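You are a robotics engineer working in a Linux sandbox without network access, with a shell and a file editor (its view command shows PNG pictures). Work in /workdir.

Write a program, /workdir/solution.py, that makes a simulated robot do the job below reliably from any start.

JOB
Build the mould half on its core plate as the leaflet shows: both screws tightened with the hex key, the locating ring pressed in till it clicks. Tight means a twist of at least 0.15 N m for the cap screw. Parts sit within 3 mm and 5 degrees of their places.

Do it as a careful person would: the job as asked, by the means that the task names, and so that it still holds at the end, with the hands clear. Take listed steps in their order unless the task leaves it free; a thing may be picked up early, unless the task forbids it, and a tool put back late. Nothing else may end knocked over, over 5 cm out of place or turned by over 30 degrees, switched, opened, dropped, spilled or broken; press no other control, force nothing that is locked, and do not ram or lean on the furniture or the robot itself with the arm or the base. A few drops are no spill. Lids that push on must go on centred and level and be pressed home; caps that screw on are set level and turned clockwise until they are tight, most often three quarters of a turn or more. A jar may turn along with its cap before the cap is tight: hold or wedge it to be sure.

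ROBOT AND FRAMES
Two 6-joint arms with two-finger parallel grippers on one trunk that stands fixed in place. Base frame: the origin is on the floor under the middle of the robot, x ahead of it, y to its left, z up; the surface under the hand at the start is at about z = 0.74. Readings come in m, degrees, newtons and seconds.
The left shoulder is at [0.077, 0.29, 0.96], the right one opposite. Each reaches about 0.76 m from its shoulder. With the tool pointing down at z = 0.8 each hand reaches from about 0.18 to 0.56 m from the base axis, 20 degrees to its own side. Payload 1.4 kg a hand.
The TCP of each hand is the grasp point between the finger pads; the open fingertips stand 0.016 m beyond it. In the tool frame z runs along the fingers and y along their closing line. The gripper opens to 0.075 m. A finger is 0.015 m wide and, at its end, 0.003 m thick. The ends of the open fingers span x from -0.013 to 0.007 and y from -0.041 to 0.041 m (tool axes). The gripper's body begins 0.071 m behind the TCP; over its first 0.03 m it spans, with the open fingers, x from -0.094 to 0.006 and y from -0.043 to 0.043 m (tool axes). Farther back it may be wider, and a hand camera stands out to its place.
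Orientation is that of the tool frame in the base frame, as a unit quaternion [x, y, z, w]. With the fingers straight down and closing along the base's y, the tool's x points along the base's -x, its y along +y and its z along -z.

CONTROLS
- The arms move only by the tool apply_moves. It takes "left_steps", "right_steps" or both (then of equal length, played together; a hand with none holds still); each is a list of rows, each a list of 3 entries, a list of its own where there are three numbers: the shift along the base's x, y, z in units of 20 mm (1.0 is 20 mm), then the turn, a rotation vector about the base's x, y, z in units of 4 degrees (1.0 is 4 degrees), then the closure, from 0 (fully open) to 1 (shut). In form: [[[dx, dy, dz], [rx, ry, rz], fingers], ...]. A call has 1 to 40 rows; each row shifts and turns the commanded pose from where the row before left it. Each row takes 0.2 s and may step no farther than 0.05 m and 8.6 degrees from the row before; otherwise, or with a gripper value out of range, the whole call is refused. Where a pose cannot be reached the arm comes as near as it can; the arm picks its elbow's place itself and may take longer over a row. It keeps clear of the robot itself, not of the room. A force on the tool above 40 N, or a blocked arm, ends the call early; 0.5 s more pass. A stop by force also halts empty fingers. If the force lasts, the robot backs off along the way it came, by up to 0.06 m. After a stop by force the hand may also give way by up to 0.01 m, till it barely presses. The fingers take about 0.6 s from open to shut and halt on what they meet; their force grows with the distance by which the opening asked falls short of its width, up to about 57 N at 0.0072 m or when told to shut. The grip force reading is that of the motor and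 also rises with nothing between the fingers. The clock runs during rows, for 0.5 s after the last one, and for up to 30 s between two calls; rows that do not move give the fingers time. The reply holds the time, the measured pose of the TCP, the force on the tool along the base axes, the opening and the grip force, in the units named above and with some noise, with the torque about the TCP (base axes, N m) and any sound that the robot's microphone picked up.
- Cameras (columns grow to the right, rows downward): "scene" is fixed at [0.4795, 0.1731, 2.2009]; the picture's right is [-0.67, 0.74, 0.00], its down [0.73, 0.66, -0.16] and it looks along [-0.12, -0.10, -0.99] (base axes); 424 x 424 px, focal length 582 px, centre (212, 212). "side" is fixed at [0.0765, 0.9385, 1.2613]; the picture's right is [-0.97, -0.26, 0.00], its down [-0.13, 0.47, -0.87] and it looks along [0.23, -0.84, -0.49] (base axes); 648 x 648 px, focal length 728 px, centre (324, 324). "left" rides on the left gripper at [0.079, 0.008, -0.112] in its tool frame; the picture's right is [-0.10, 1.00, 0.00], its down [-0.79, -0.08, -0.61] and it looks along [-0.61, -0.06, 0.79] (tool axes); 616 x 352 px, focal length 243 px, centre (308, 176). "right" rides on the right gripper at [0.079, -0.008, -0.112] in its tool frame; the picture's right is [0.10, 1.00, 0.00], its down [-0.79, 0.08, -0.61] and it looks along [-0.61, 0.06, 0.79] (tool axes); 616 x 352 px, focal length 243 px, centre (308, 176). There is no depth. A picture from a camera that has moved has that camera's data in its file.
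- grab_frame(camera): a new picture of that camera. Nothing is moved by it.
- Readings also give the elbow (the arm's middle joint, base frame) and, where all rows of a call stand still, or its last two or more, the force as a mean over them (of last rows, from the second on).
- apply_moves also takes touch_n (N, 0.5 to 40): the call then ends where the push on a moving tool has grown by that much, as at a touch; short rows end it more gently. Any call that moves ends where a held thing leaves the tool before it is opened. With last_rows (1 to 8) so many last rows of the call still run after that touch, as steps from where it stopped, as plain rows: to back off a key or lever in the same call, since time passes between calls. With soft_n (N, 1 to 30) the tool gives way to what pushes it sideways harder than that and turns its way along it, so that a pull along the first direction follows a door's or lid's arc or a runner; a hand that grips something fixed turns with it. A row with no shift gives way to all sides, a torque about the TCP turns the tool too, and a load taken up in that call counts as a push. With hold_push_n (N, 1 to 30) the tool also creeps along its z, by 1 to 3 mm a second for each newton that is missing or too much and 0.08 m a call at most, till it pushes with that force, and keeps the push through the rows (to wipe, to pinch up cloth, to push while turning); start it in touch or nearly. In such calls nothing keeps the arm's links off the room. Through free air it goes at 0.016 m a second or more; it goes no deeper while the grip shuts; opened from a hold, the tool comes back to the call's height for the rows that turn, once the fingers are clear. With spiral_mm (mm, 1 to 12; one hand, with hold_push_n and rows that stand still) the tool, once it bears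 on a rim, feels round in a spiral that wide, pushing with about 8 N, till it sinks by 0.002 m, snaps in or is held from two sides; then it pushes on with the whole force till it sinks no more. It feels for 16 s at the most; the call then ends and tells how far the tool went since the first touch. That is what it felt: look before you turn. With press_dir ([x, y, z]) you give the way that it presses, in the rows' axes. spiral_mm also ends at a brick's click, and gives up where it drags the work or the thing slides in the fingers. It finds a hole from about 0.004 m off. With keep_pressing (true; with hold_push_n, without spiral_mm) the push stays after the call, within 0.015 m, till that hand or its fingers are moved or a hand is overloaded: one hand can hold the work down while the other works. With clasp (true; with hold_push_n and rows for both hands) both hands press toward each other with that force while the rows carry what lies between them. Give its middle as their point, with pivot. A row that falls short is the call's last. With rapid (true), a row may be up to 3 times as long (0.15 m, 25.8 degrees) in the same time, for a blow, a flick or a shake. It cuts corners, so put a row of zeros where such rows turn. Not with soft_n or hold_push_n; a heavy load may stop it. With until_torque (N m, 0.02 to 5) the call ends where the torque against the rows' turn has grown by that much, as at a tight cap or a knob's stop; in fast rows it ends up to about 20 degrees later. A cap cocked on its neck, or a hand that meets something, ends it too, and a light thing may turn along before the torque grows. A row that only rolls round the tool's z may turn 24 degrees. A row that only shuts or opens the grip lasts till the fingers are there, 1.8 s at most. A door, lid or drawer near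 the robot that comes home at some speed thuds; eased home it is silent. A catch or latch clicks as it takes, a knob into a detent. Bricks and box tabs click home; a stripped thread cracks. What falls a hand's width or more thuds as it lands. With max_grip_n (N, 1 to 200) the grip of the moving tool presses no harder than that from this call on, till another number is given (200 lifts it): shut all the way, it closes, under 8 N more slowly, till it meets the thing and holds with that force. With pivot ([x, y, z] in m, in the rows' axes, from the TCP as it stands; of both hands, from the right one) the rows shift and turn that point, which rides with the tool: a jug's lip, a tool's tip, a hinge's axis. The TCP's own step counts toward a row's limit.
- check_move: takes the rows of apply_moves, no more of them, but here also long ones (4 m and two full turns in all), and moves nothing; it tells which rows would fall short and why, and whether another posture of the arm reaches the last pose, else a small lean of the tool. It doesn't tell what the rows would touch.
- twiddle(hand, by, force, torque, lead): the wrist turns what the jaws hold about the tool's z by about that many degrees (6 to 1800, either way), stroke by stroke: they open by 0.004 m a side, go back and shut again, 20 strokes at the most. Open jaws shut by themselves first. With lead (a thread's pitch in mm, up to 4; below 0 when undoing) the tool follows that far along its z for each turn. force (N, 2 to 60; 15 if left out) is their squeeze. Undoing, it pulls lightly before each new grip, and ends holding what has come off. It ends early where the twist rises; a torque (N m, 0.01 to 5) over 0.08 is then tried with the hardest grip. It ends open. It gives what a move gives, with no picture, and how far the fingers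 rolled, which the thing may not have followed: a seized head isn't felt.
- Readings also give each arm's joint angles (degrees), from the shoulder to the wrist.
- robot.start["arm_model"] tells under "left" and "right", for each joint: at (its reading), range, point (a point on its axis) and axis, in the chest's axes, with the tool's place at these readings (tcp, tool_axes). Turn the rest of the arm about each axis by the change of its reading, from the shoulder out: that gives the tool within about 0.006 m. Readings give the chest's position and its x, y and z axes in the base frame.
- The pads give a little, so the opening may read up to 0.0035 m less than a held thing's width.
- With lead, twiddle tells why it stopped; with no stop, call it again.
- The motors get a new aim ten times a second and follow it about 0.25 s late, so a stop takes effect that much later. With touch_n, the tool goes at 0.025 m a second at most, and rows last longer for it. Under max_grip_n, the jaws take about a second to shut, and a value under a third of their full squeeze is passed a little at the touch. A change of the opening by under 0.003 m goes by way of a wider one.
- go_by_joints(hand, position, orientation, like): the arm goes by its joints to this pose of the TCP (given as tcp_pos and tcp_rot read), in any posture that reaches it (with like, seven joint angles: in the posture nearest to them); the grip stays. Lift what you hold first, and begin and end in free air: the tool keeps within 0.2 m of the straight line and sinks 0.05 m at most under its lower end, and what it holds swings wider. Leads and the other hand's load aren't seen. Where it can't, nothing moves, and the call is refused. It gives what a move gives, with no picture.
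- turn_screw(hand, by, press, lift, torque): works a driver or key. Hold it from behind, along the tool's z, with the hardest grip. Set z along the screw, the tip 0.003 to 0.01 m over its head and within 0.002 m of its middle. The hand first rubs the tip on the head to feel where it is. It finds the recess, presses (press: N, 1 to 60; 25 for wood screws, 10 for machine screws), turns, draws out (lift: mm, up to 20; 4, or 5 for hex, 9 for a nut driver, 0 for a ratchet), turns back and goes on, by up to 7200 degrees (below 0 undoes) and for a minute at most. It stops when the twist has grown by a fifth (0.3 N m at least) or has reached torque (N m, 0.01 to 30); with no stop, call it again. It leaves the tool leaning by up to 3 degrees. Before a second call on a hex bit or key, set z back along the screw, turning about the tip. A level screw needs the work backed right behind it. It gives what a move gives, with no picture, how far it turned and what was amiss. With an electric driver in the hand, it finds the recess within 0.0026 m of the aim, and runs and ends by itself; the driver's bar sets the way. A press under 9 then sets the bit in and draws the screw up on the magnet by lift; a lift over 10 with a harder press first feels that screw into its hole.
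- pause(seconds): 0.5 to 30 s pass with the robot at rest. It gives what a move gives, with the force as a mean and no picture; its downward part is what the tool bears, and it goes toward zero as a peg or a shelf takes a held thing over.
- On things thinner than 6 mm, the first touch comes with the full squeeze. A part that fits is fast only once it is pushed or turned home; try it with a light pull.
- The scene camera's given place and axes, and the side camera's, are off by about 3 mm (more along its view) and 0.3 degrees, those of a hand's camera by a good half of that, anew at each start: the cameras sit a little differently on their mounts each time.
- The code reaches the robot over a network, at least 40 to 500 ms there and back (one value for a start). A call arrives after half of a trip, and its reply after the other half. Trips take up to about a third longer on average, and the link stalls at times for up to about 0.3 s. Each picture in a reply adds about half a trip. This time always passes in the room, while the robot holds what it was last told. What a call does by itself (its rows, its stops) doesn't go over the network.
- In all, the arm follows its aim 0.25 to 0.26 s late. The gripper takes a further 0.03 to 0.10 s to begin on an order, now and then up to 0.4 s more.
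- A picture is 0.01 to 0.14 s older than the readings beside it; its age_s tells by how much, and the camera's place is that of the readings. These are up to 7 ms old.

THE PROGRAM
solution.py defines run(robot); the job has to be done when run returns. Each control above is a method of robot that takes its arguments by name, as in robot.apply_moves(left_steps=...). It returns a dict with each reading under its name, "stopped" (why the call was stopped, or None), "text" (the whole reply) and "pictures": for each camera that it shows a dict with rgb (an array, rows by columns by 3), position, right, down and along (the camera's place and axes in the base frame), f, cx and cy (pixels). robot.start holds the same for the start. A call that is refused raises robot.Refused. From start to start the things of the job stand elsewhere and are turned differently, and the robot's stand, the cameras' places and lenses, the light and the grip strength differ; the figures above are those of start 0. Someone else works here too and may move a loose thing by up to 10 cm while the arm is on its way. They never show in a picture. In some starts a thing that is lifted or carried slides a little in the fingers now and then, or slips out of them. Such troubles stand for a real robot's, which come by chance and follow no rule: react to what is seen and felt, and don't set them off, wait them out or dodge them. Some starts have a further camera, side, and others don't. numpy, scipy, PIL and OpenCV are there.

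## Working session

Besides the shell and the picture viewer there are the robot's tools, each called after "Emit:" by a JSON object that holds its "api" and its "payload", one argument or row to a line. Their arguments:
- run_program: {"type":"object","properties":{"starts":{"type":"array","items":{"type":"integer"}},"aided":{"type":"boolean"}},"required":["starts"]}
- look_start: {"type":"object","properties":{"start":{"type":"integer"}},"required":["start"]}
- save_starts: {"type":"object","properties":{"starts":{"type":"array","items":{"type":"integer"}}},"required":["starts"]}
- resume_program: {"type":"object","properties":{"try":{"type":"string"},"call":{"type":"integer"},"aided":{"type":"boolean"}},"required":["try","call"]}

Start 0 reads:
time: 0.0
left_tcp_pos: [0.304, 0.1352, 1.0047]
left_tcp_rot: [0.002, 1.0, -0.003, -0.001]
left_ft_force: [0.2, -0.1, -1.3]
left_moment: [-0.01, 0.0, 0.01]
left_gripper_width: 0.0748
left_finger_force: 0.1
left_joint angles: [29.7, 13.4, 0.0, 84.0, 82.6, 89.7, 29.4]
left_elbow: [0.1281, 0.2572, 1.2171]
right_tcp_pos: [0.3414, -0.1971, 0.965]
right_tcp_rot: [0.0, 1.0, 0.001, -0.001]
right_ft_force: [0.3, -0.1, -0.3]
right_moment: [0.01, 0.03, -0.02]
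right_gripper_width: 0.0751
right_finger_force: 0.0
right_joint angles: [17.5, 15.3, 0.0, 90.6, 74.1, 89.9, 17.5]
right_elbow: [0.1468, -0.2736, 1.2151]
chest position: [-0.0001, -0.0001, 0.9601]
chest axes: [[1.0, 0.0, 0.0], [0.0, 1.0, 0.0], [0.0, 0.0, 1.0]]
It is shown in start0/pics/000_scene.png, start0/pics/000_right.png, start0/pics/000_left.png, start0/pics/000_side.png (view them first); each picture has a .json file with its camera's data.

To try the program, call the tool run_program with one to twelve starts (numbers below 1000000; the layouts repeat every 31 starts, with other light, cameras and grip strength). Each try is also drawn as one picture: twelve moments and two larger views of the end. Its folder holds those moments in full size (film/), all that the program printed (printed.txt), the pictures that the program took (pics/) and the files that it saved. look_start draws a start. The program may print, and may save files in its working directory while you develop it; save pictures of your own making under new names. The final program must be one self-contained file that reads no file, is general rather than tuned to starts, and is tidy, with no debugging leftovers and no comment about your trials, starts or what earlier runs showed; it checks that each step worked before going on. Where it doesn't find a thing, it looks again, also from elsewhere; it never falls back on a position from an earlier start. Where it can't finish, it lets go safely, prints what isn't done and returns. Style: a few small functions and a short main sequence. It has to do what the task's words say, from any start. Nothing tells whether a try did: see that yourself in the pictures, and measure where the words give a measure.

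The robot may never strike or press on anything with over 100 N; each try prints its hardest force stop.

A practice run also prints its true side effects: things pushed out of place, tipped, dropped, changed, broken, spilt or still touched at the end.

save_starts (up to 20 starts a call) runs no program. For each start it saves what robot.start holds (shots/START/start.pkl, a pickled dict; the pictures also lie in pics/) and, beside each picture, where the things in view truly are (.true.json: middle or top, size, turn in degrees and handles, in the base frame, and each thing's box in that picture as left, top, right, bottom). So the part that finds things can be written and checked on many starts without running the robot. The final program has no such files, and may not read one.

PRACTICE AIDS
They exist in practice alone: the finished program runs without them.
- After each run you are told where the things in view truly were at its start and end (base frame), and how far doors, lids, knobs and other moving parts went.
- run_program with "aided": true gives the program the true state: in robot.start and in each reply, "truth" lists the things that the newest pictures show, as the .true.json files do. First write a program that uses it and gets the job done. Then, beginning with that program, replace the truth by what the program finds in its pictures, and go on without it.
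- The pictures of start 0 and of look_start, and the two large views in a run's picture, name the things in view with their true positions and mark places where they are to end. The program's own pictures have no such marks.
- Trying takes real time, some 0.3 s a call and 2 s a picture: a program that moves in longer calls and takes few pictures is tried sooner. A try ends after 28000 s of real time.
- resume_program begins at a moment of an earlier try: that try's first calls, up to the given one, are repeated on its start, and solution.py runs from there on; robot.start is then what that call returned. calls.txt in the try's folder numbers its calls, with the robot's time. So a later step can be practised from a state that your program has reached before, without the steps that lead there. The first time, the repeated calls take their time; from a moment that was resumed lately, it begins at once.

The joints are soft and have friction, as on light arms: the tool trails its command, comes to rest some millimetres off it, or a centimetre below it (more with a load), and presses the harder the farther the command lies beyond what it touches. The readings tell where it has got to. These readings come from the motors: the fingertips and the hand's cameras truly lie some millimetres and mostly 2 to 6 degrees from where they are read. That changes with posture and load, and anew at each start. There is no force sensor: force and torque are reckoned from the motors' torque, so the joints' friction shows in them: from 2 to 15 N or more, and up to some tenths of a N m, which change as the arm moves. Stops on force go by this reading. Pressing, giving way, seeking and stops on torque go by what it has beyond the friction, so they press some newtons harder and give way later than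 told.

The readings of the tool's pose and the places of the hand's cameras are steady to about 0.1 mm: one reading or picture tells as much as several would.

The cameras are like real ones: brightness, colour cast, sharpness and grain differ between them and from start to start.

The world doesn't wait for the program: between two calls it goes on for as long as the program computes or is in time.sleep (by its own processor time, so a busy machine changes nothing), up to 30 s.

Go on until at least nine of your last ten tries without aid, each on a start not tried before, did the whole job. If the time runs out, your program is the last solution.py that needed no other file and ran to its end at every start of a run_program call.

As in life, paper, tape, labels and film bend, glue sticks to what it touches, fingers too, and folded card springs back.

```bash
cd /workdir; ls -laR . | head -50; cat start0/pics/*.json; nproc; free -g
```

```text
.:
total 16
drwxr-xr-x  4 agent agent 4096 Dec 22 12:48 .
drwxr-xr-x 22 root  root  4096 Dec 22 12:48 ..
drwxr-xr-x  2 agent agent 4096 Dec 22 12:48 pics
drwxr-xr-x  3 agent agent 4096 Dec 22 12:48 start0

./pics:
total 8
drwxr-xr-x 2 agent agent 4096 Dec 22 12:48 .
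drwxr-xr-x 4 agent agent 4096 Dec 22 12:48 ..

./start0:
total 12
drwxr-xr-x 3 agent agent 4096 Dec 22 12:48 .
drwxr-xr-x 4 agent agent 4096 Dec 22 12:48 ..
drwxr-xr-x 2 agent agent 4096 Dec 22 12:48 pics

./start0/pics:
total 1380
drwxr-xr-x 2 agent agent   4096 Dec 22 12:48 .
drwxr-xr-x 3 agent agent   4096 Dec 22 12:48 ..
-rw-r--r-- 1 agent agent    198 Jan  1  1970 000_left.json
-rw-r--r-- 1 agent agent 281435 Jan  1  1970 000_left.png
-rw-r--r-- 1 agent agent    196 Jan  1  1970 000_right.json
-rw-r--r-- 1 agent agent 285539 Jan  1  1970 000_right.png
-rw-r--r-- 1 agent agent    198 Jan  1  1970 000_scene.json
-rw-r--r-- 1 agent agent 271362 Jan  1  1970 000_scene.png
-rw-r--r-- 1 agent agent    198 Jan  1  1970 000_side.json
-rw-r--r-- 1 agent agent 542321 Jan  1  1970 000_side.png
{"position": [0.2251, 0.143, 1.1172], "right": [0.0995, 0.995, -0.0055], "down": [0.7882, -0.0755, 0.6108], "along": [0.6073, -0.0651, -0.7918], "f": 243.3, "cx": 308.0, "cy": 176.0, "age_s": 0.019}{"position": [0.264, -0.2042, 1.0781], "right": [-0.0998, 0.995, 0.0012], "down": [0.788, 0.0783, 0.6107], "along": [0.6076, 0.0619, -0.7919], "f": 243.3, "cx": 308.0, "cy": 176.0, "age_s": 0.027}{"position": [0.4795, 0.1731, 2.2009], "right": [-0.6686, 0.7436, 0.0], "down": [0.7345, 0.6604, -0.1564], "along": [-0.1163, -0.1046, -0.9877], "f": 582.5, "cx": 212.0, "cy": 212.0, "age_s": 0.033}{"position": [0.0765, 0.9385, 1.2613], "right": [-0.9651, -0.262, 0.0], "down": [-0.1271, 0.4683, -0.8744], "along": [0.2291, -0.8438, -0.4853], "f": 728.3, "cx": 324.0, "cy": 324.0, "age_s": 0.024}2
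               total        used        free      shared  buff/cache   available
Mem:               3           0           3           0           0           3
Swap:              0           0           0
```

View /workdir/start0/pics/000_scene.png

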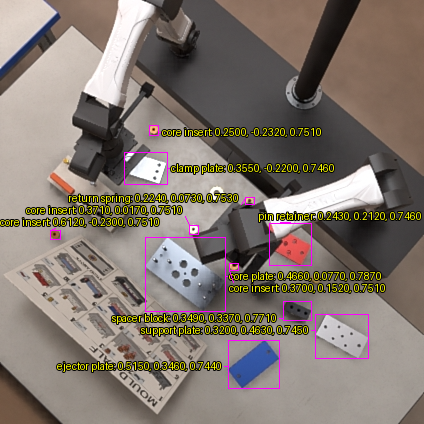

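View /workdir/start0/pics/000_right.png

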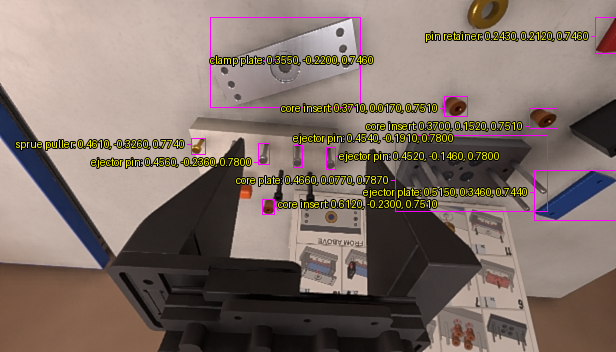

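View /workdir/start0/pics/000_left.png

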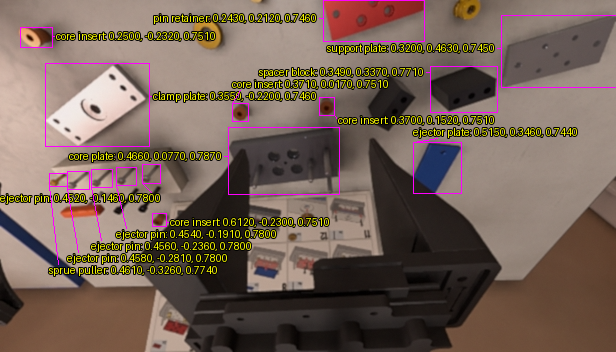

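View /workdir/start0/pics/000_side.png

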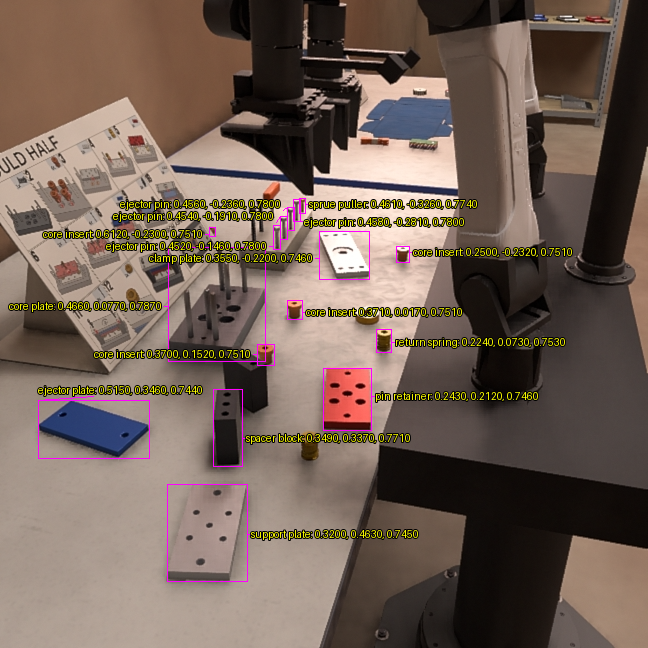

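Emit:
{"api": "save_starts", "payload": {
  "starts": [0,1,2,3,4,5,6,7,8,9,10,11,12,13,14,15,16,17,18,19]
}}

```text
shots/0: start.pkl, pics/000_scene.true.json, pics/000_right.true.json, pics/000_left.true.json, pics/000_side.true.json
shots/1: start.pkl, pics/000_scene.true.json, pics/000_right.true.json, pics/000_left.true.json, pics/000_side.true.json
shots/2: start.pkl, pics/000_scene.true.json, pics/000_right.true.json, pics/000_left.true.json, pics/000_side.true.json
shots/3: start.pkl, pics/000_scene.true.json, pics/000_right.true.json, pics/000_left.true.json, pics/000_side.true.json
shots/4: start.pkl, pics/000_scene.true.json, pics/000_right.true.json, pics/000_left.true.json, pics/000_side.true.json
shots/5: start.pkl, pics/000_scene.true.json, pics/000_right.true.json, pics/000_left.true.json, pics/000_side.true.json
shots/6: start.pkl, pics/000_scene.true.json, pics/000_right.true.json, pics/000_left.true.json, pics/000_side.true.json
shots/7: start.pkl, pics/000_scene.true.json, pics/000_right.true.json, pics/000_left.true.json, pics/000_side.true.json
shots/8: start.pkl, pics/000_scene.true.json, pics/000_right.true.json, pics/000_left.true.json, pics/000_side.true.json
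shots/9: start.pkl, pics/000_scene.true.json, pics/000_right.true.json, pics/000_left.true.json, pics/000_side.true.json
shots/10: start.pkl, pics/000_scene.true.json, pics/000_right.true.json, pics/000_left.true.json, pics/000_side.true.json
shots/11: start.pkl, pics/000_scene.true.json, pics/000_right.true.json, pics/000_left.true.json, pics/000_side.true.json
shots/12: start.pkl, pics/000_scene.true.json, pics/000_right.true.json, pics/000_left.true.json, pics/000_side.true.json
shots/13: start.pkl, pics/000_scene.true.json, pics/000_right.true.json, pics/000_left.true.json, pics/000_side.true.json
shots/14: start.pkl, pics/000_scene.true.json, pics/000_right.true.json, pics/000_left.true.json, pics/000_side.true.json
shots/15: start.pkl, pics/000_scene.true.json, pics/000_right.true.json, pics/000_left.true.json, pics/000_side.true.json
shots/16: start.pkl, pics/000_scene.true.json, pics/000_right.true.json, pics/000_left.true.json, pics/000_side.true.json
shots/17: start.pkl, pics/000_scene.true.json, pics/000_right.true.json, pics/000_left.true.json, pics/000_side.true.json
shots/18: start.pkl, pics/000_scene.true.json, pics/000_right.true.json, pics/000_left.true.json, pics/000_side.true.json
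shots/19: start.pkl, pics/000_scene.true.json, pics/000_right.true.json, pics/000_left.true.json, pics/000_side.true.json
```

Emit:
{"api": "save_starts", "payload": {
  "starts": [20,21,22,23,24,25,26,27,28,29,30]
}}

```text
shots/20: start.pkl, pics/000_scene.true.json, pics/000_right.true.json, pics/000_left.true.json, pics/000_side.true.json
shots/21: start.pkl, pics/000_scene.true.json, pics/000_right.true.json, pics/000_left.true.json, pics/000_side.true.json
shots/22: start.pkl, pics/000_scene.true.json, pics/000_right.true.json, pics/000_left.true.json, pics/000_side.true.json
shots/23: start.pkl, pics/000_scene.true.json, pics/000_right.true.json, pics/000_left.true.json, pics/000_side.true.json
shots/24: start.pkl, pics/000_scene.true.json, pics/000_right.true.json, pics/000_left.true.json, pics/000_side.true.json
shots/25: start.pkl, pics/000_scene.true.json, pics/000_right.true.json, pics/000_left.true.json, pics/000_side.true.json
shots/26: start.pkl, pics/000_scene.true.json, pics/000_right.true.json, pics/000_left.true.json, pics/000_side.true.json
shots/27: start.pkl, pics/000_scene.true.json, pics/000_right.true.json, pics/000_left.true.json, pics/000_side.true.json
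shots/28: start.pkl, pics/000_scene.true.json, pics/000_right.true.json, pics/000_left.true.json, pics/000_side.true.json
shots/29: start.pkl, pics/000_scene.true.json, pics/000_right.true.json, pics/000_left.true.json, pics/000_side.true.json
shots/30: start.pkl, pics/000_scene.true.json, pics/000_right.true.json, pics/000_left.true.json, pics/000_side.true.json
```

```bash
cd /workdir; ls -la shots/0 shots/0/pics; for c in scene right left side; do echo == $c; cat shots/0/pics/000_$c.true.json; echo; done; python3 -c "
import pickle
s=pickle.load(open('shots/0/start.pkl','rb'))
for k,v in s.items():
    if k!='pictures': print(k,v)
for k,v in s['pictures'].items(): print(k,{a:(b.shape if a=='rgb' else b) for a,b in v.items()})
"; python3 -V; pip list 2>/dev/null
```

```text
shots/0:
total 3048
drwxr-xr-x  3 agent agent    4096 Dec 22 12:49 .
drwxr-xr-x 33 agent agent    4096 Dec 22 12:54 ..
drwxr-xr-x  2 agent agent    4096 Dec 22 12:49 pics
-rw-r--r--  1 agent agent 3105074 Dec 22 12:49 start.pkl

shots/0/pics:
total 1344
drwxr-xr-x 2 agent agent   4096 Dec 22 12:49 .
drwxr-xr-x 3 agent agent   4096 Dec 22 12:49 ..
-rw-r--r-- 1 agent agent    198 Jan  1  1970 000_left.json
-rw-r--r-- 1 agent agent 260635 Jan  1  1970 000_left.png
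-rw-r--r-- 1 agent agent   2733 Jan  1  1970 000_left.true.json
-rw-r--r-- 1 agent agent    196 Jan  1  1970 000_right.json
-rw-r--r-- 1 agent agent 274455 Jan  1  1970 000_right.png
-rw-r--r-- 1 agent agent   2631 Jan  1  1970 000_right.true.json
-rw-r--r-- 1 agent agent    198 Jan  1  1970 000_scene.json
-rw-r--r-- 1 agent agent 256178 Jan  1  1970 000_scene.png
-rw-r--r-- 1 agent agent   2633 Jan  1  1970 000_scene.true.json
-rw-r--r-- 1 agent agent    198 Jan  1  1970 000_side.json
-rw-r--r-- 1 agent agent 532655 Jan  1  1970 000_side.png
-rw-r--r-- 1 agent agent   2779 Jan  1  1970 000_side.true.json
== scene
{"time_s": 0.0, "things": [{"name": "core plate", "centre": [0.466, 0.077, 0.787], "size": [0.18, 0.09, 0.094], "yaw": 95.0, "tilt": 0, "foot_top_z": [0.74, 0.834], "box": [145, 237, 225, 311]}, {"name": "support plate", "centre": [0.32, 0.463, 0.745], "size": [0.116, 0.056, 0.01], "yaw": -77.0, "tilt": 0, "foot_top_z": [0.74, 0.75], "box": [315, 314, 368, 358]}, {"name": "pin retainer", "centre": [0.243, 0.212, 0.746], "size": [0.116, 0.056, 0.012], "yaw": -77.0, "tilt": 0, "foot_top_z": [0.74, 0.752], "box": [269, 223, 311, 265]}, {"name": "ejector plate", "centre": [0.515, 0.346, 0.744], "size": [0.116, 0.056, 0.009], "yaw": 170.0, "tilt": 0, "foot_top_z": [0.74, 0.749], "box": [228, 340, 279, 388]}, {"name": "clamp plate", "centre": [0.355, -0.22, 0.746], "size": [0.18, 0.056, 0.012], "yaw": -65.0, "tilt": 0, "foot_top_z": [0.74, 0.752], "box": [124, 152, 167, 184]}, {"name": "core insert", "centre": [0.37, 0.152, 0.751], "size": [0.022, 0.022, 0.023], "yaw": 92.0, "tilt": 0, "foot_top_z": [0.74, 0.763], "box": [229, 263, 238, 270]}, {"name": "ejector pin", "centre": [0.452, -0.146, 0.78], "size": [0.012, 0.012, 0.069], "yaw": -87.0, "tilt": 0, "foot_top_z":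 [0.746, 0.815]}, {"name": "core insert", "centre": [0.612, -0.23, 0.751], "size": [0.022, 0.022, 0.023], "yaw": -140.0, "tilt": 0, "foot_top_z": [0.74, 0.763], "box": [50, 230, 60, 239]}, {"name": "ejector pin", "centre": [0.454, -0.191, 0.78], "size": [0.012, 0.012, 0.069], "yaw": -87.0, "tilt": 0, "foot_top_z": [0.746, 0.815]}, {"name": "core insert", "centre": [0.371, 0.017, 0.751], "size": [0.022, 0.022, 0.023], "yaw": 2.0, "tilt": 0, "foot_top_z": [0.74, 0.763], "box": [189, 225, 198, 234]}, {"name": "ejector pin", "centre": [0.456, -0.236, 0.78], "size": [0.012, 0.012, 0.069], "yaw": -87.0, "tilt": 0, "foot_top_z": [0.746, 0.815]}, {"name": "core insert", "centre": [0.25, -0.232, 0.751], "size": [0.022, 0.022, 0.023], "yaw": 61.0, "tilt": 0, "foot_top_z": [0.74, 0.763], "box": [149, 125, 158, 135]}, {"name": "ejector pin", "centre": [0.458, -0.281, 0.78], "size": [0.012, 0.012, 0.069], "yaw": -87.0, "tilt": 0, "foot_top_z": [0.746, 0.815]}, {"name": "sprue puller", "centre": [0.461, -0.326, 0.774], "size": [0.012, 0.012, 0.057], "yaw": -87.0, "tilt": 0, "foot_top_z": [0.746, 0.803]}, {"name": "return spring", "centre": [0.224, 0.073, 0.753], "size": [0.02, 0.019, 0.026], "yaw": -48.0, "tilt": 0, "foot_top_z": [0.74, 0.766], "box": [245, 197, 254, 204]}, {"name": "spacer block", "centre": [0.349, 0.337, 0.771], "size": [0.024, 0.056, 0.062], "yaw": 18.0, "tilt": 0, "foot_top_z": [0.74, 0.802], "box": [283, 301, 311, 320]}]}
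== right
{"time_s": 0.0, "things": [{"name": "core plate", "centre": [0.466, 0.077, 0.787], "size": [0.18, 0.09, 0.094], "yaw": 95.0, "tilt": 0, "foot_top_z": [0.74, 0.834], "box": [395, 135, 547, 211]}, {"name": "support plate", "centre": [0.32, 0.463, 0.745], "size": [0.116, 0.056, 0.01], "yaw": -77.0, "tilt": 0, "foot_top_z": [0.74, 0.75]}, {"name": "pin retainer", "centre": [0.243, 0.212, 0.746], "size": [0.116, 0.056, 0.012], "yaw": -77.0, "tilt": 0, "foot_top_z": [0.74, 0.752], "box": [595, 17, 616, 53]}, {"name": "ejector plate", "centre": [0.515, 0.346, 0.744], "size": [0.116, 0.056, 0.009], "yaw": 170.0, "tilt": 0, "foot_top_z": [0.74, 0.749], "box": [534, 170, 616, 220]}, {"name": "clamp plate", "centre": [0.355, -0.22, 0.746], "size": [0.18, 0.056, 0.012], "yaw": -65.0, "tilt": 0, "foot_top_z": [0.74, 0.752], "box": [210, 17, 360, 107]}, {"name": "core insert", "centre": [0.37, 0.152, 0.751], "size": [0.022, 0.022, 0.023], "yaw": 92.0, "tilt": 0, "foot_top_z": [0.74, 0.763], "box": [529, 108, 557, 128]}, {"name": "ejector pin", "centre": [0.452, -0.146, 0.78], "size": [0.012, 0.012, 0.069], "yaw": -87.0, "tilt": 0, "foot_top_z": [0.746, 0.815], "box": [326, 147, 335, 169]}, {"name": "core insert", "centre": [0.612, -0.23, 0.751], "size": [0.022, 0.022, 0.023], "yaw": -140.0, "tilt": 0, "foot_top_z": [0.74, 0.763], "box": [262, 199, 274, 214]}, {"name": "ejector pin", "centre": [0.454, -0.191, 0.78], "size": [0.012, 0.012, 0.069], "yaw": -87.0, "tilt": 0, "foot_top_z": [0.746, 0.815], "box": [293, 145, 302, 167]}, {"name": "core insert", "centre": [0.371, 0.017, 0.751], "size": [0.022, 0.022, 0.023], "yaw": 2.0, "tilt": 0, "foot_top_z": [0.74, 0.763], "box": [444, 96, 467, 116]}, {"name": "ejector pin", "centre": [0.456, -0.236, 0.78], "size": [0.012, 0.012, 0.069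], "yaw": -87.0, "tilt": 0, "foot_top_z": [0.746, 0.815], "box": [258, 143, 269, 164]}, {"name": "core insert", "centre": [0.25, -0.232, 0.751], "size": [0.022, 0.022, 0.023], "yaw": 61.0, "tilt": 0, "foot_top_z": [0.74, 0.763]}, {"name": "ejector pin", "centre": [0.458, -0.281, 0.78], "size": [0.012, 0.012, 0.069], "yaw": -87.0, "tilt": 0, "foot_top_z": [0.746, 0.815]}, {"name": "sprue puller", "centre": [0.461, -0.326, 0.774], "size": [0.012, 0.012, 0.057], "yaw": -87.0, "tilt": 0, "foot_top_z": [0.746, 0.803], "box": [191, 138, 205, 154]}, {"name": "return spring", "centre": [0.224, 0.073, 0.753], "size": [0.02, 0.019, 0.026], "yaw": -48.0, "tilt": 0, "foot_top_z": [0.74, 0.766]}, {"name": "spacer block", "centre": [0.349, 0.337, 0.771], "size": [0.024, 0.056, 0.062], "yaw": 18.0, "tilt": 0, "foot_top_z": [0.74, 0.802]}]}
== left
{"time_s": 0.0, "things": [{"name": "core plate", "centre": [0.466, 0.077, 0.787], "size": [0.18, 0.09, 0.094], "yaw": 95.0, "tilt": 0, "foot_top_z": [0.74, 0.834], "box": [228, 127, 339, 194]}, {"name": "support plate", "centre": [0.32, 0.463, 0.745], "size": [0.116, 0.056, 0.01], "yaw": -77.0, "tilt": 0, "foot_top_z": [0.74, 0.75], "box": [501, 15, 616, 87]}, {"name": "pin retainer", "centre": [0.243, 0.212, 0.746], "size": [0.116, 0.056, 0.012], "yaw": -77.0, "tilt": 0, "foot_top_z": [0.74, 0.752], "box": [323, 0, 424, 41]}, {"name": "ejector plate", "centre": [0.515, 0.346, 0.744], "size": [0.116, 0.056, 0.009], "yaw": 170.0, "tilt": 0, "foot_top_z": [0.74, 0.749], "box": [413, 142, 461, 193]}, {"name": "clamp plate", "centre": [0.355, -0.22, 0.746], "size": [0.18, 0.056, 0.012], "yaw": -65.0, "tilt": 0, "foot_top_z": [0.74, 0.752], "box": [45, 63, 149, 146]}, {"name": "core insert", "centre": [0.37, 0.152, 0.751], "size": [0.022, 0.022,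 0.023], "yaw": 92.0, "tilt": 0, "foot_top_z": [0.74, 0.763], "box": [319, 97, 334, 115]}, {"name": "ejector pin", "centre": [0.452, -0.146, 0.78], "size": [0.012, 0.012, 0.069], "yaw": -87.0, "tilt": 0, "foot_top_z": [0.746, 0.815], "box": [142, 164, 160, 183]}, {"name": "core insert", "centre": [0.612, -0.23, 0.751], "size": [0.022, 0.022, 0.023], "yaw": -140.0, "tilt": 0, "foot_top_z": [0.74, 0.763], "box": [152, 213, 166, 226]}, {"name": "ejector pin", "centre": [0.454, -0.191, 0.78], "size": [0.012, 0.012, 0.069], "yaw": -87.0, "tilt": 0, "foot_top_z": [0.746, 0.815], "box": [116, 167, 136, 185]}, {"name": "core insert", "centre": [0.371, 0.017, 0.751], "size": [0.022, 0.022, 0.023], "yaw": 2.0, "tilt": 0, "foot_top_z": [0.74, 0.763], "box": [232, 103, 248, 121]}, {"name": "ejector pin", "centre": [0.456, -0.236, 0.78], "size": [0.012, 0.012, 0.069], "yaw": -87.0, "tilt": 0, "foot_top_z": [0.746, 0.815], "box": [91, 169, 112, 187]}, {"name": "core insert", "centre": [0.25, -0.232, 0.751], "size": [0.022, 0.022, 0.023], "yaw": 61.0, "tilt": 0, "foot_top_z": [0.74, 0.763], "box": [20, 27, 52, 47]}, {"name": "ejector pin", "centre": [0.458, -0.281, 0.78], "size": [0.012, 0.012, 0.069], "yaw": -87.0, "tilt": 0, "foot_top_z": [0.746, 0.815], "box": [67, 171, 89, 189]}, {"name": "sprue puller", "centre": [0.461, -0.326, 0.774], "size": [0.012, 0.012, 0.057], "yaw": -87.0, "tilt": 0, "foot_top_z": [0.746, 0.803], "box": [49, 173, 67, 186]}, {"name": "return spring", "centre": [0.224, 0.073, 0.753], "size": [0.02, 0.019, 0.026], "yaw": -48.0, "tilt": 0, "foot_top_z": [0.74, 0.766]}, {"name": "spacer block", "centre": [0.349, 0.337, 0.771], "size": [0.024, 0.056, 0.062], "yaw": 18.0, "tilt": 0, "foot_top_z": [0.74, 0.802], "box": [430, 66, 497, 112]}]}
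== side
{"time_s": 0.0, "things": [{"name": "core plate", "centre": [0.466, 0.077, 0.787], "size": [0.18, 0.09, 0.094], "yaw": 95.0, "tilt": 0, "foot_top_z": [0.74, 0.834], "box": [168, 247, 265, 361]}, {"name": "support plate", "centre": [0.32, 0.463, 0.745], "size": [0.116, 0.056, 0.01], "yaw": -77.0, "tilt": 0, "foot_top_z": [0.74, 0.75], "box": [167, 484, 247, 581]}, {"name": "pin retainer", "centre": [0.243, 0.212, 0.746], "size": [0.116, 0.056, 0.012], "yaw": -77.0, "tilt": 0, "foot_top_z": [0.74, 0.752], "box": [323, 368, 371, 430]}, {"name": "ejector plate", "centre": [0.515, 0.346, 0.744], "size": [0.116, 0.056, 0.009], "yaw": 170.0, "tilt": 0, "foot_top_z": [0.74, 0.749], "box": [38, 400, 149, 458]}, {"name": "clamp plate", "centre": [0.355, -0.22, 0.746], "size": [0.18, 0.056, 0.012], "yaw": -65.0, "tilt": 0, "foot_top_z": [0.74, 0.752], "box": [319, 231, 369, 279]}, {"name": "core insert", "centre": [0.37, 0.152, 0.751], "size": [0.022, 0.022, 0.023], "yaw": 92.0, "tilt": 0, "foot_top_z": [0.74, 0.763], "box": [257, 344, 274, 365]}, {"name": "ejector pin", "centre": [0.452, -0.146, 0.78], "size": [0.012, 0.012, 0.069], "yaw": -87.0, "tilt": 0, "foot_top_z": [0.746, 0.815], "box": [273, 225, 280, 249]}, {"name": "core insert", "centre": [0.612, -0.23, 0.751], "size": [0.022, 0.022, 0.023], "yaw": -140.0, "tilt": 0, "foot_top_z": [0.74, 0.763], "box": [209, 227, 215, 236]}, {"name": "ejector pin", "centre": [0.454, -0.191, 0.78], "size": [0.012, 0.012, 0.069], "yaw": -87.0, "tilt": 0, "foot_top_z": [0.746, 0.815], "box": [280, 216, 287, 239]}, {"name": "core insert", "centre": [0.371, 0.017, 0.751], "size": [0.022, 0.022, 0.023], "yaw": 2.0, "tilt": 0, "foot_top_z": [0.74, 0.763], "box": [287, 300, 302, 319]}, {"name": "ejector pin", "centre": [0.456, -0.236, 0.78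], "size": [0.012, 0.012, 0.069], "yaw": -87.0, "tilt": 0, "foot_top_z": [0.746, 0.815], "box": [287, 207, 294, 230]}, {"name": "core insert", "centre": [0.25, -0.232, 0.751], "size": [0.022, 0.022, 0.023], "yaw": 61.0, "tilt": 0, "foot_top_z": [0.74, 0.763], "box": [396, 246, 409, 262]}, {"name": "ejector pin", "centre": [0.458, -0.281, 0.78], "size": [0.012, 0.012, 0.069], "yaw": -87.0, "tilt": 0, "foot_top_z": [0.746, 0.815], "box": [293, 199, 300, 221]}, {"name": "sprue puller", "centre": [0.461, -0.326, 0.774], "size": [0.012, 0.012, 0.057], "yaw": -87.0, "tilt": 0, "foot_top_z": [0.746, 0.803], "box": [299, 198, 305, 213]}, {"name": "return spring", "centre": [0.224, 0.073, 0.753], "size": [0.02, 0.019, 0.026], "yaw": -48.0, "tilt": 0, "foot_top_z": [0.74, 0.766], "box": [376, 329, 391, 352]}, {"name": "spacer block", "centre": [0.349, 0.337, 0.771], "size": [0.024, 0.056, 0.062], "yaw": 18.0, "tilt": 0, "foot_top_z": [0.74, 0.802], "box": [213, 389, 242, 466]}]}
stopped None
text time: 0.0
left_tcp_pos: [0.304, 0.1352, 1.0047]
left_tcp_rot: [0.002, 1.0, -0.003, -0.001]
left_ft_force: [0.2, -0.1, -1.3]
left_moment: [-0.01, 0.0, 0.01]
left_gripper_width: 0.0748
left_finger_force: 0.1
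left_joint angles: [29.7, 13.4, 0.0, 84.0, 82.6, 89.7, 29.4]
left_elbow: [0.1281, 0.2572, 1.2171]
right_tcp_pos: [0.3414, -0.1971, 0.965]
right_tcp_rot: [0.0, 1.0, 0.001, -0.001]
right_ft_force: [0.3, -0.1, -0.3]
right_moment: [0.01, 0.03, -0.02]
right_gripper_width: 0.0751
right_finger_force: 0.0
right_joint angles: [17.5, 15.3, 0.0, 90.6, 74.1, 89.9, 17.5]
right_elbow: [0.1468, -0.2736, 1.2151]
chest position: [-0.0001, -0.0001, 0.9601]
chest axes: [[1.0, 0.0, 0.0], [0.0, 1.0, 0.0], [0.0, 0.0, 1.0]]
time 0.0
left_tcp_pos [0.304, 0.1352, 1.0047]
left_tcp_rot [0.002, 1.0, -0.003, -0.001]
left_ft_force [0.2, -0.1, -1.3]
left_moment [-0.01, 0.0, 0.01]
left_gripper_width 0.0748
left_finger_force 0.1
left_joint angles [29.7, 13.4, 0.0, 84.0, 82.6, 89.7, 29.4]
left_elbow [0.1281, 0.2572, 1.2171]
right_tcp_pos [0.3414, -0.1971, 0.965]
right_tcp_rot [0.0, 1.0, 0.001, -0.001]
right_ft_force [0.3, -0.1, -0.3]
right_moment [0.01, 0.03, -0.02]
right_gripper_width 0.0751
right_finger_force 0.0
right_joint angles [17.5, 15.3, 0.0, 90.6, 74.1, 89.9, 17.5]
right_elbow [0.1468, -0.2736, 1.2151]
chest position [-0.0001, -0.0001, 0.9601]
chest axes [[1.0, 0.0, 0.0], [0.0, 1.0, 0.0], [0.0, 0.0, 1.0]]
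arm_model {'left': {'at': [29.66, 13.37, 0.0, 84.03, 82.56, 89.73, 29.43], 'range': [[-148.0, 173.0], [-88.0, 118.0], [0.0, 0.0], [2.0, 175.0], [-88.0, 88.0], [2.0, 178.0], [-118.0, 118.0]], 'point': [[0.06, 0.3, -0.0409], [0.0774, 0.2901, 0.0], [0.0774, 0.2901, 0.0], [0.1304, 0.2599, 0.2568], [0.3483, 0.1358, 0.2848], [0.3826, 0.1163, 0.2108], [0.3483, 0.1357, 0.1755]], 'axis': [[0.0, 0.0, -1.0], [0.4948, 0.869, 0.0], [0.0, 0.0, 0.0], [0.4948, 0.869, 0.0], [0.4948, 0.869, 0.0], [0.869, -0.4948, 0.0006], [0.0018, 0.0044, 1.0]], 'slides': [False, False, False, False, False, False, False], 'tcp': [0.304, 0.1353, 0.0446], 'tool_axes': [[-1.0, 0.004, 0.0018], [0.004, 1.0, -0.0044], [-0.0018, -0.0044, -1.0]]}, 'right': {'at': [17.5, 15.27, 0.0, 90.65, 74.13, 89.87, 17.47], 'range': [[-148.0, 173.0], [-88.0, 118.0], [0.0, 0.0], [2.0, 175.0], [-88.0, 88.0], [2.0, 178.0], [-118.0, 118.0]], 'point': [[0.06, -0.3, -0.0409], [0.0791, -0.294, 0.0], [0.0791, -0.294, 0.0], [0.1454, -0.273, 0.2547], [0.3858, -0.1972, 0.2452], [0.4234, -0.1854, 0.1712], [0.3857, -0.1972, 0.1359]], 'axis': [[0.0, 0.0, 1.0], [-0.3007, 0.9537, 0.0], [0.0, 0.0, 0.0], [-0.3007, 0.9537, 0.0], [-0.3007, 0.9537, 0.0], [-0.9537, -0.3007, 0.0009], [-0.0015, 0.0019, -1.0]], 'slides': [False, False, False, False, False, False, False], 'tcp': [0.3415, -0.197, 0.005], 'tool_axes': [[-1.0, -0.0005, 0.0015], [-0.0005, 1.0, 0.0019], [-0.0015, 0.0019, -1.0]]}}
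scene {'position': array([0.4795, 0.1731, 2.2009]), 'right': array([-0.6686,  0.7436,  0.    ]), 'down': array([ 0.7345,  0.6604, -0.1564]), 'along': array([-0.1163, -0.1046, -0.9877]), 'f': 582.5, 'cx': 212.0, 'cy': 212.0, 'age_s': 0.033, 'rgb': (424, 424, 3)}
right {'position': array([ 0.264 , -0.2042,  1.0781]), 'right': array([-0.0998,  0.995 ,  0.0012]), 'down': array([0.788 , 0.0783, 0.6107]), 'along': array([ 0.6076,  0.0619, -0.7919]), 'f': 243.3, 'cx': 308.0, 'cy': 176.0, 'age_s': 0.027, 'rgb': (352, 616, 3)}
left {'position': array([0.2251, 0.143 , 1.1172]), 'right': array([ 0.0995,  0.995 , -0.0055]), 'down': array([ 0.7882, -0.0755,  0.6108]), 'along': array([ 0.6073, -0.0651, -0.7918]), 'f': 243.3, 'cx': 308.0, 'cy': 176.0, 'age_s': 0.019, 'rgb': (352, 616, 3)}
side {'position': array([0.0765, 0.9385, 1.2613]), 'right': array([-0.9651, -0.262 ,  0.    ]), 'down': array([-0.1271,  0.4683, -0.8744]), 'along': array([ 0.2291, -0.8438, -0.4853]), 'f': 728.3, 'cx': 324.0, 'cy': 324.0, 'age_s': 0.024, 'rgb': (648, 648, 3)}
Python 3.13.15
```

```bash
cd /workdir; python3 -c "
import cv2, numpy, scipy, PIL; print(cv2.__version__, numpy.__version__, scipy.__version__, PIL.__version__)
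import pkgutil; print([m.name for m in pkgutil.iter_modules() if 'site-packages' in str(m.module_finder)])
"; which gcc g++ cc clang tcc; mkdir -p v; python3 -c "
import cv2, numpy as np
for k in range(2):
  ims=[cv2.imread(f'shots/{i}/pics/000_scene.png') for i in range(k*12,k*12+12)]
  ims=[cv2.resize(i,(480,480)) for i in ims]
  cv2.imwrite(f'v/scenes{k}.png',np.vstack([np.hstack(ims[r*4:r*4+4]) for r in range(3)]))
im=cv2.imread('shots/0/pics/000_side.png')
cv2.imwrite('v/a.png',cv2.resize(im[80:420,0:420],None,fx=3.5,fy=3.5,interpolation=cv2.INTER_CUBIC))
"
```

```text
4.12.0 2.3.5 1.16.1 12.3.0
['OpenGL', 'PIL', 'absl', 'etils', 'fsspec', 'glfw', 'importlib_resources', 'mujoco', 'numpy', 'scipy', 'typing_extensions', 'zipp']which: no gcc in (/usr/local/sbin:/usr/local/bin:/usr/sbin:/usr/bin:/sbin:/bin)
which: no g++ in (/usr/local/sbin:/usr/local/bin:/usr/sbin:/usr/bin:/sbin:/bin)
which: no cc in (/usr/local/sbin:/usr/local/bin:/usr/sbin:/usr/bin:/sbin:/bin)
which: no clang in (/usr/local/sbin:/usr/local/bin:/usr/sbin:/usr/bin:/sbin:/bin)
which: no tcc in (/usr/local/sbin:/usr/local/bin:/usr/sbin:/usr/bin:/sbin:/bin)
```

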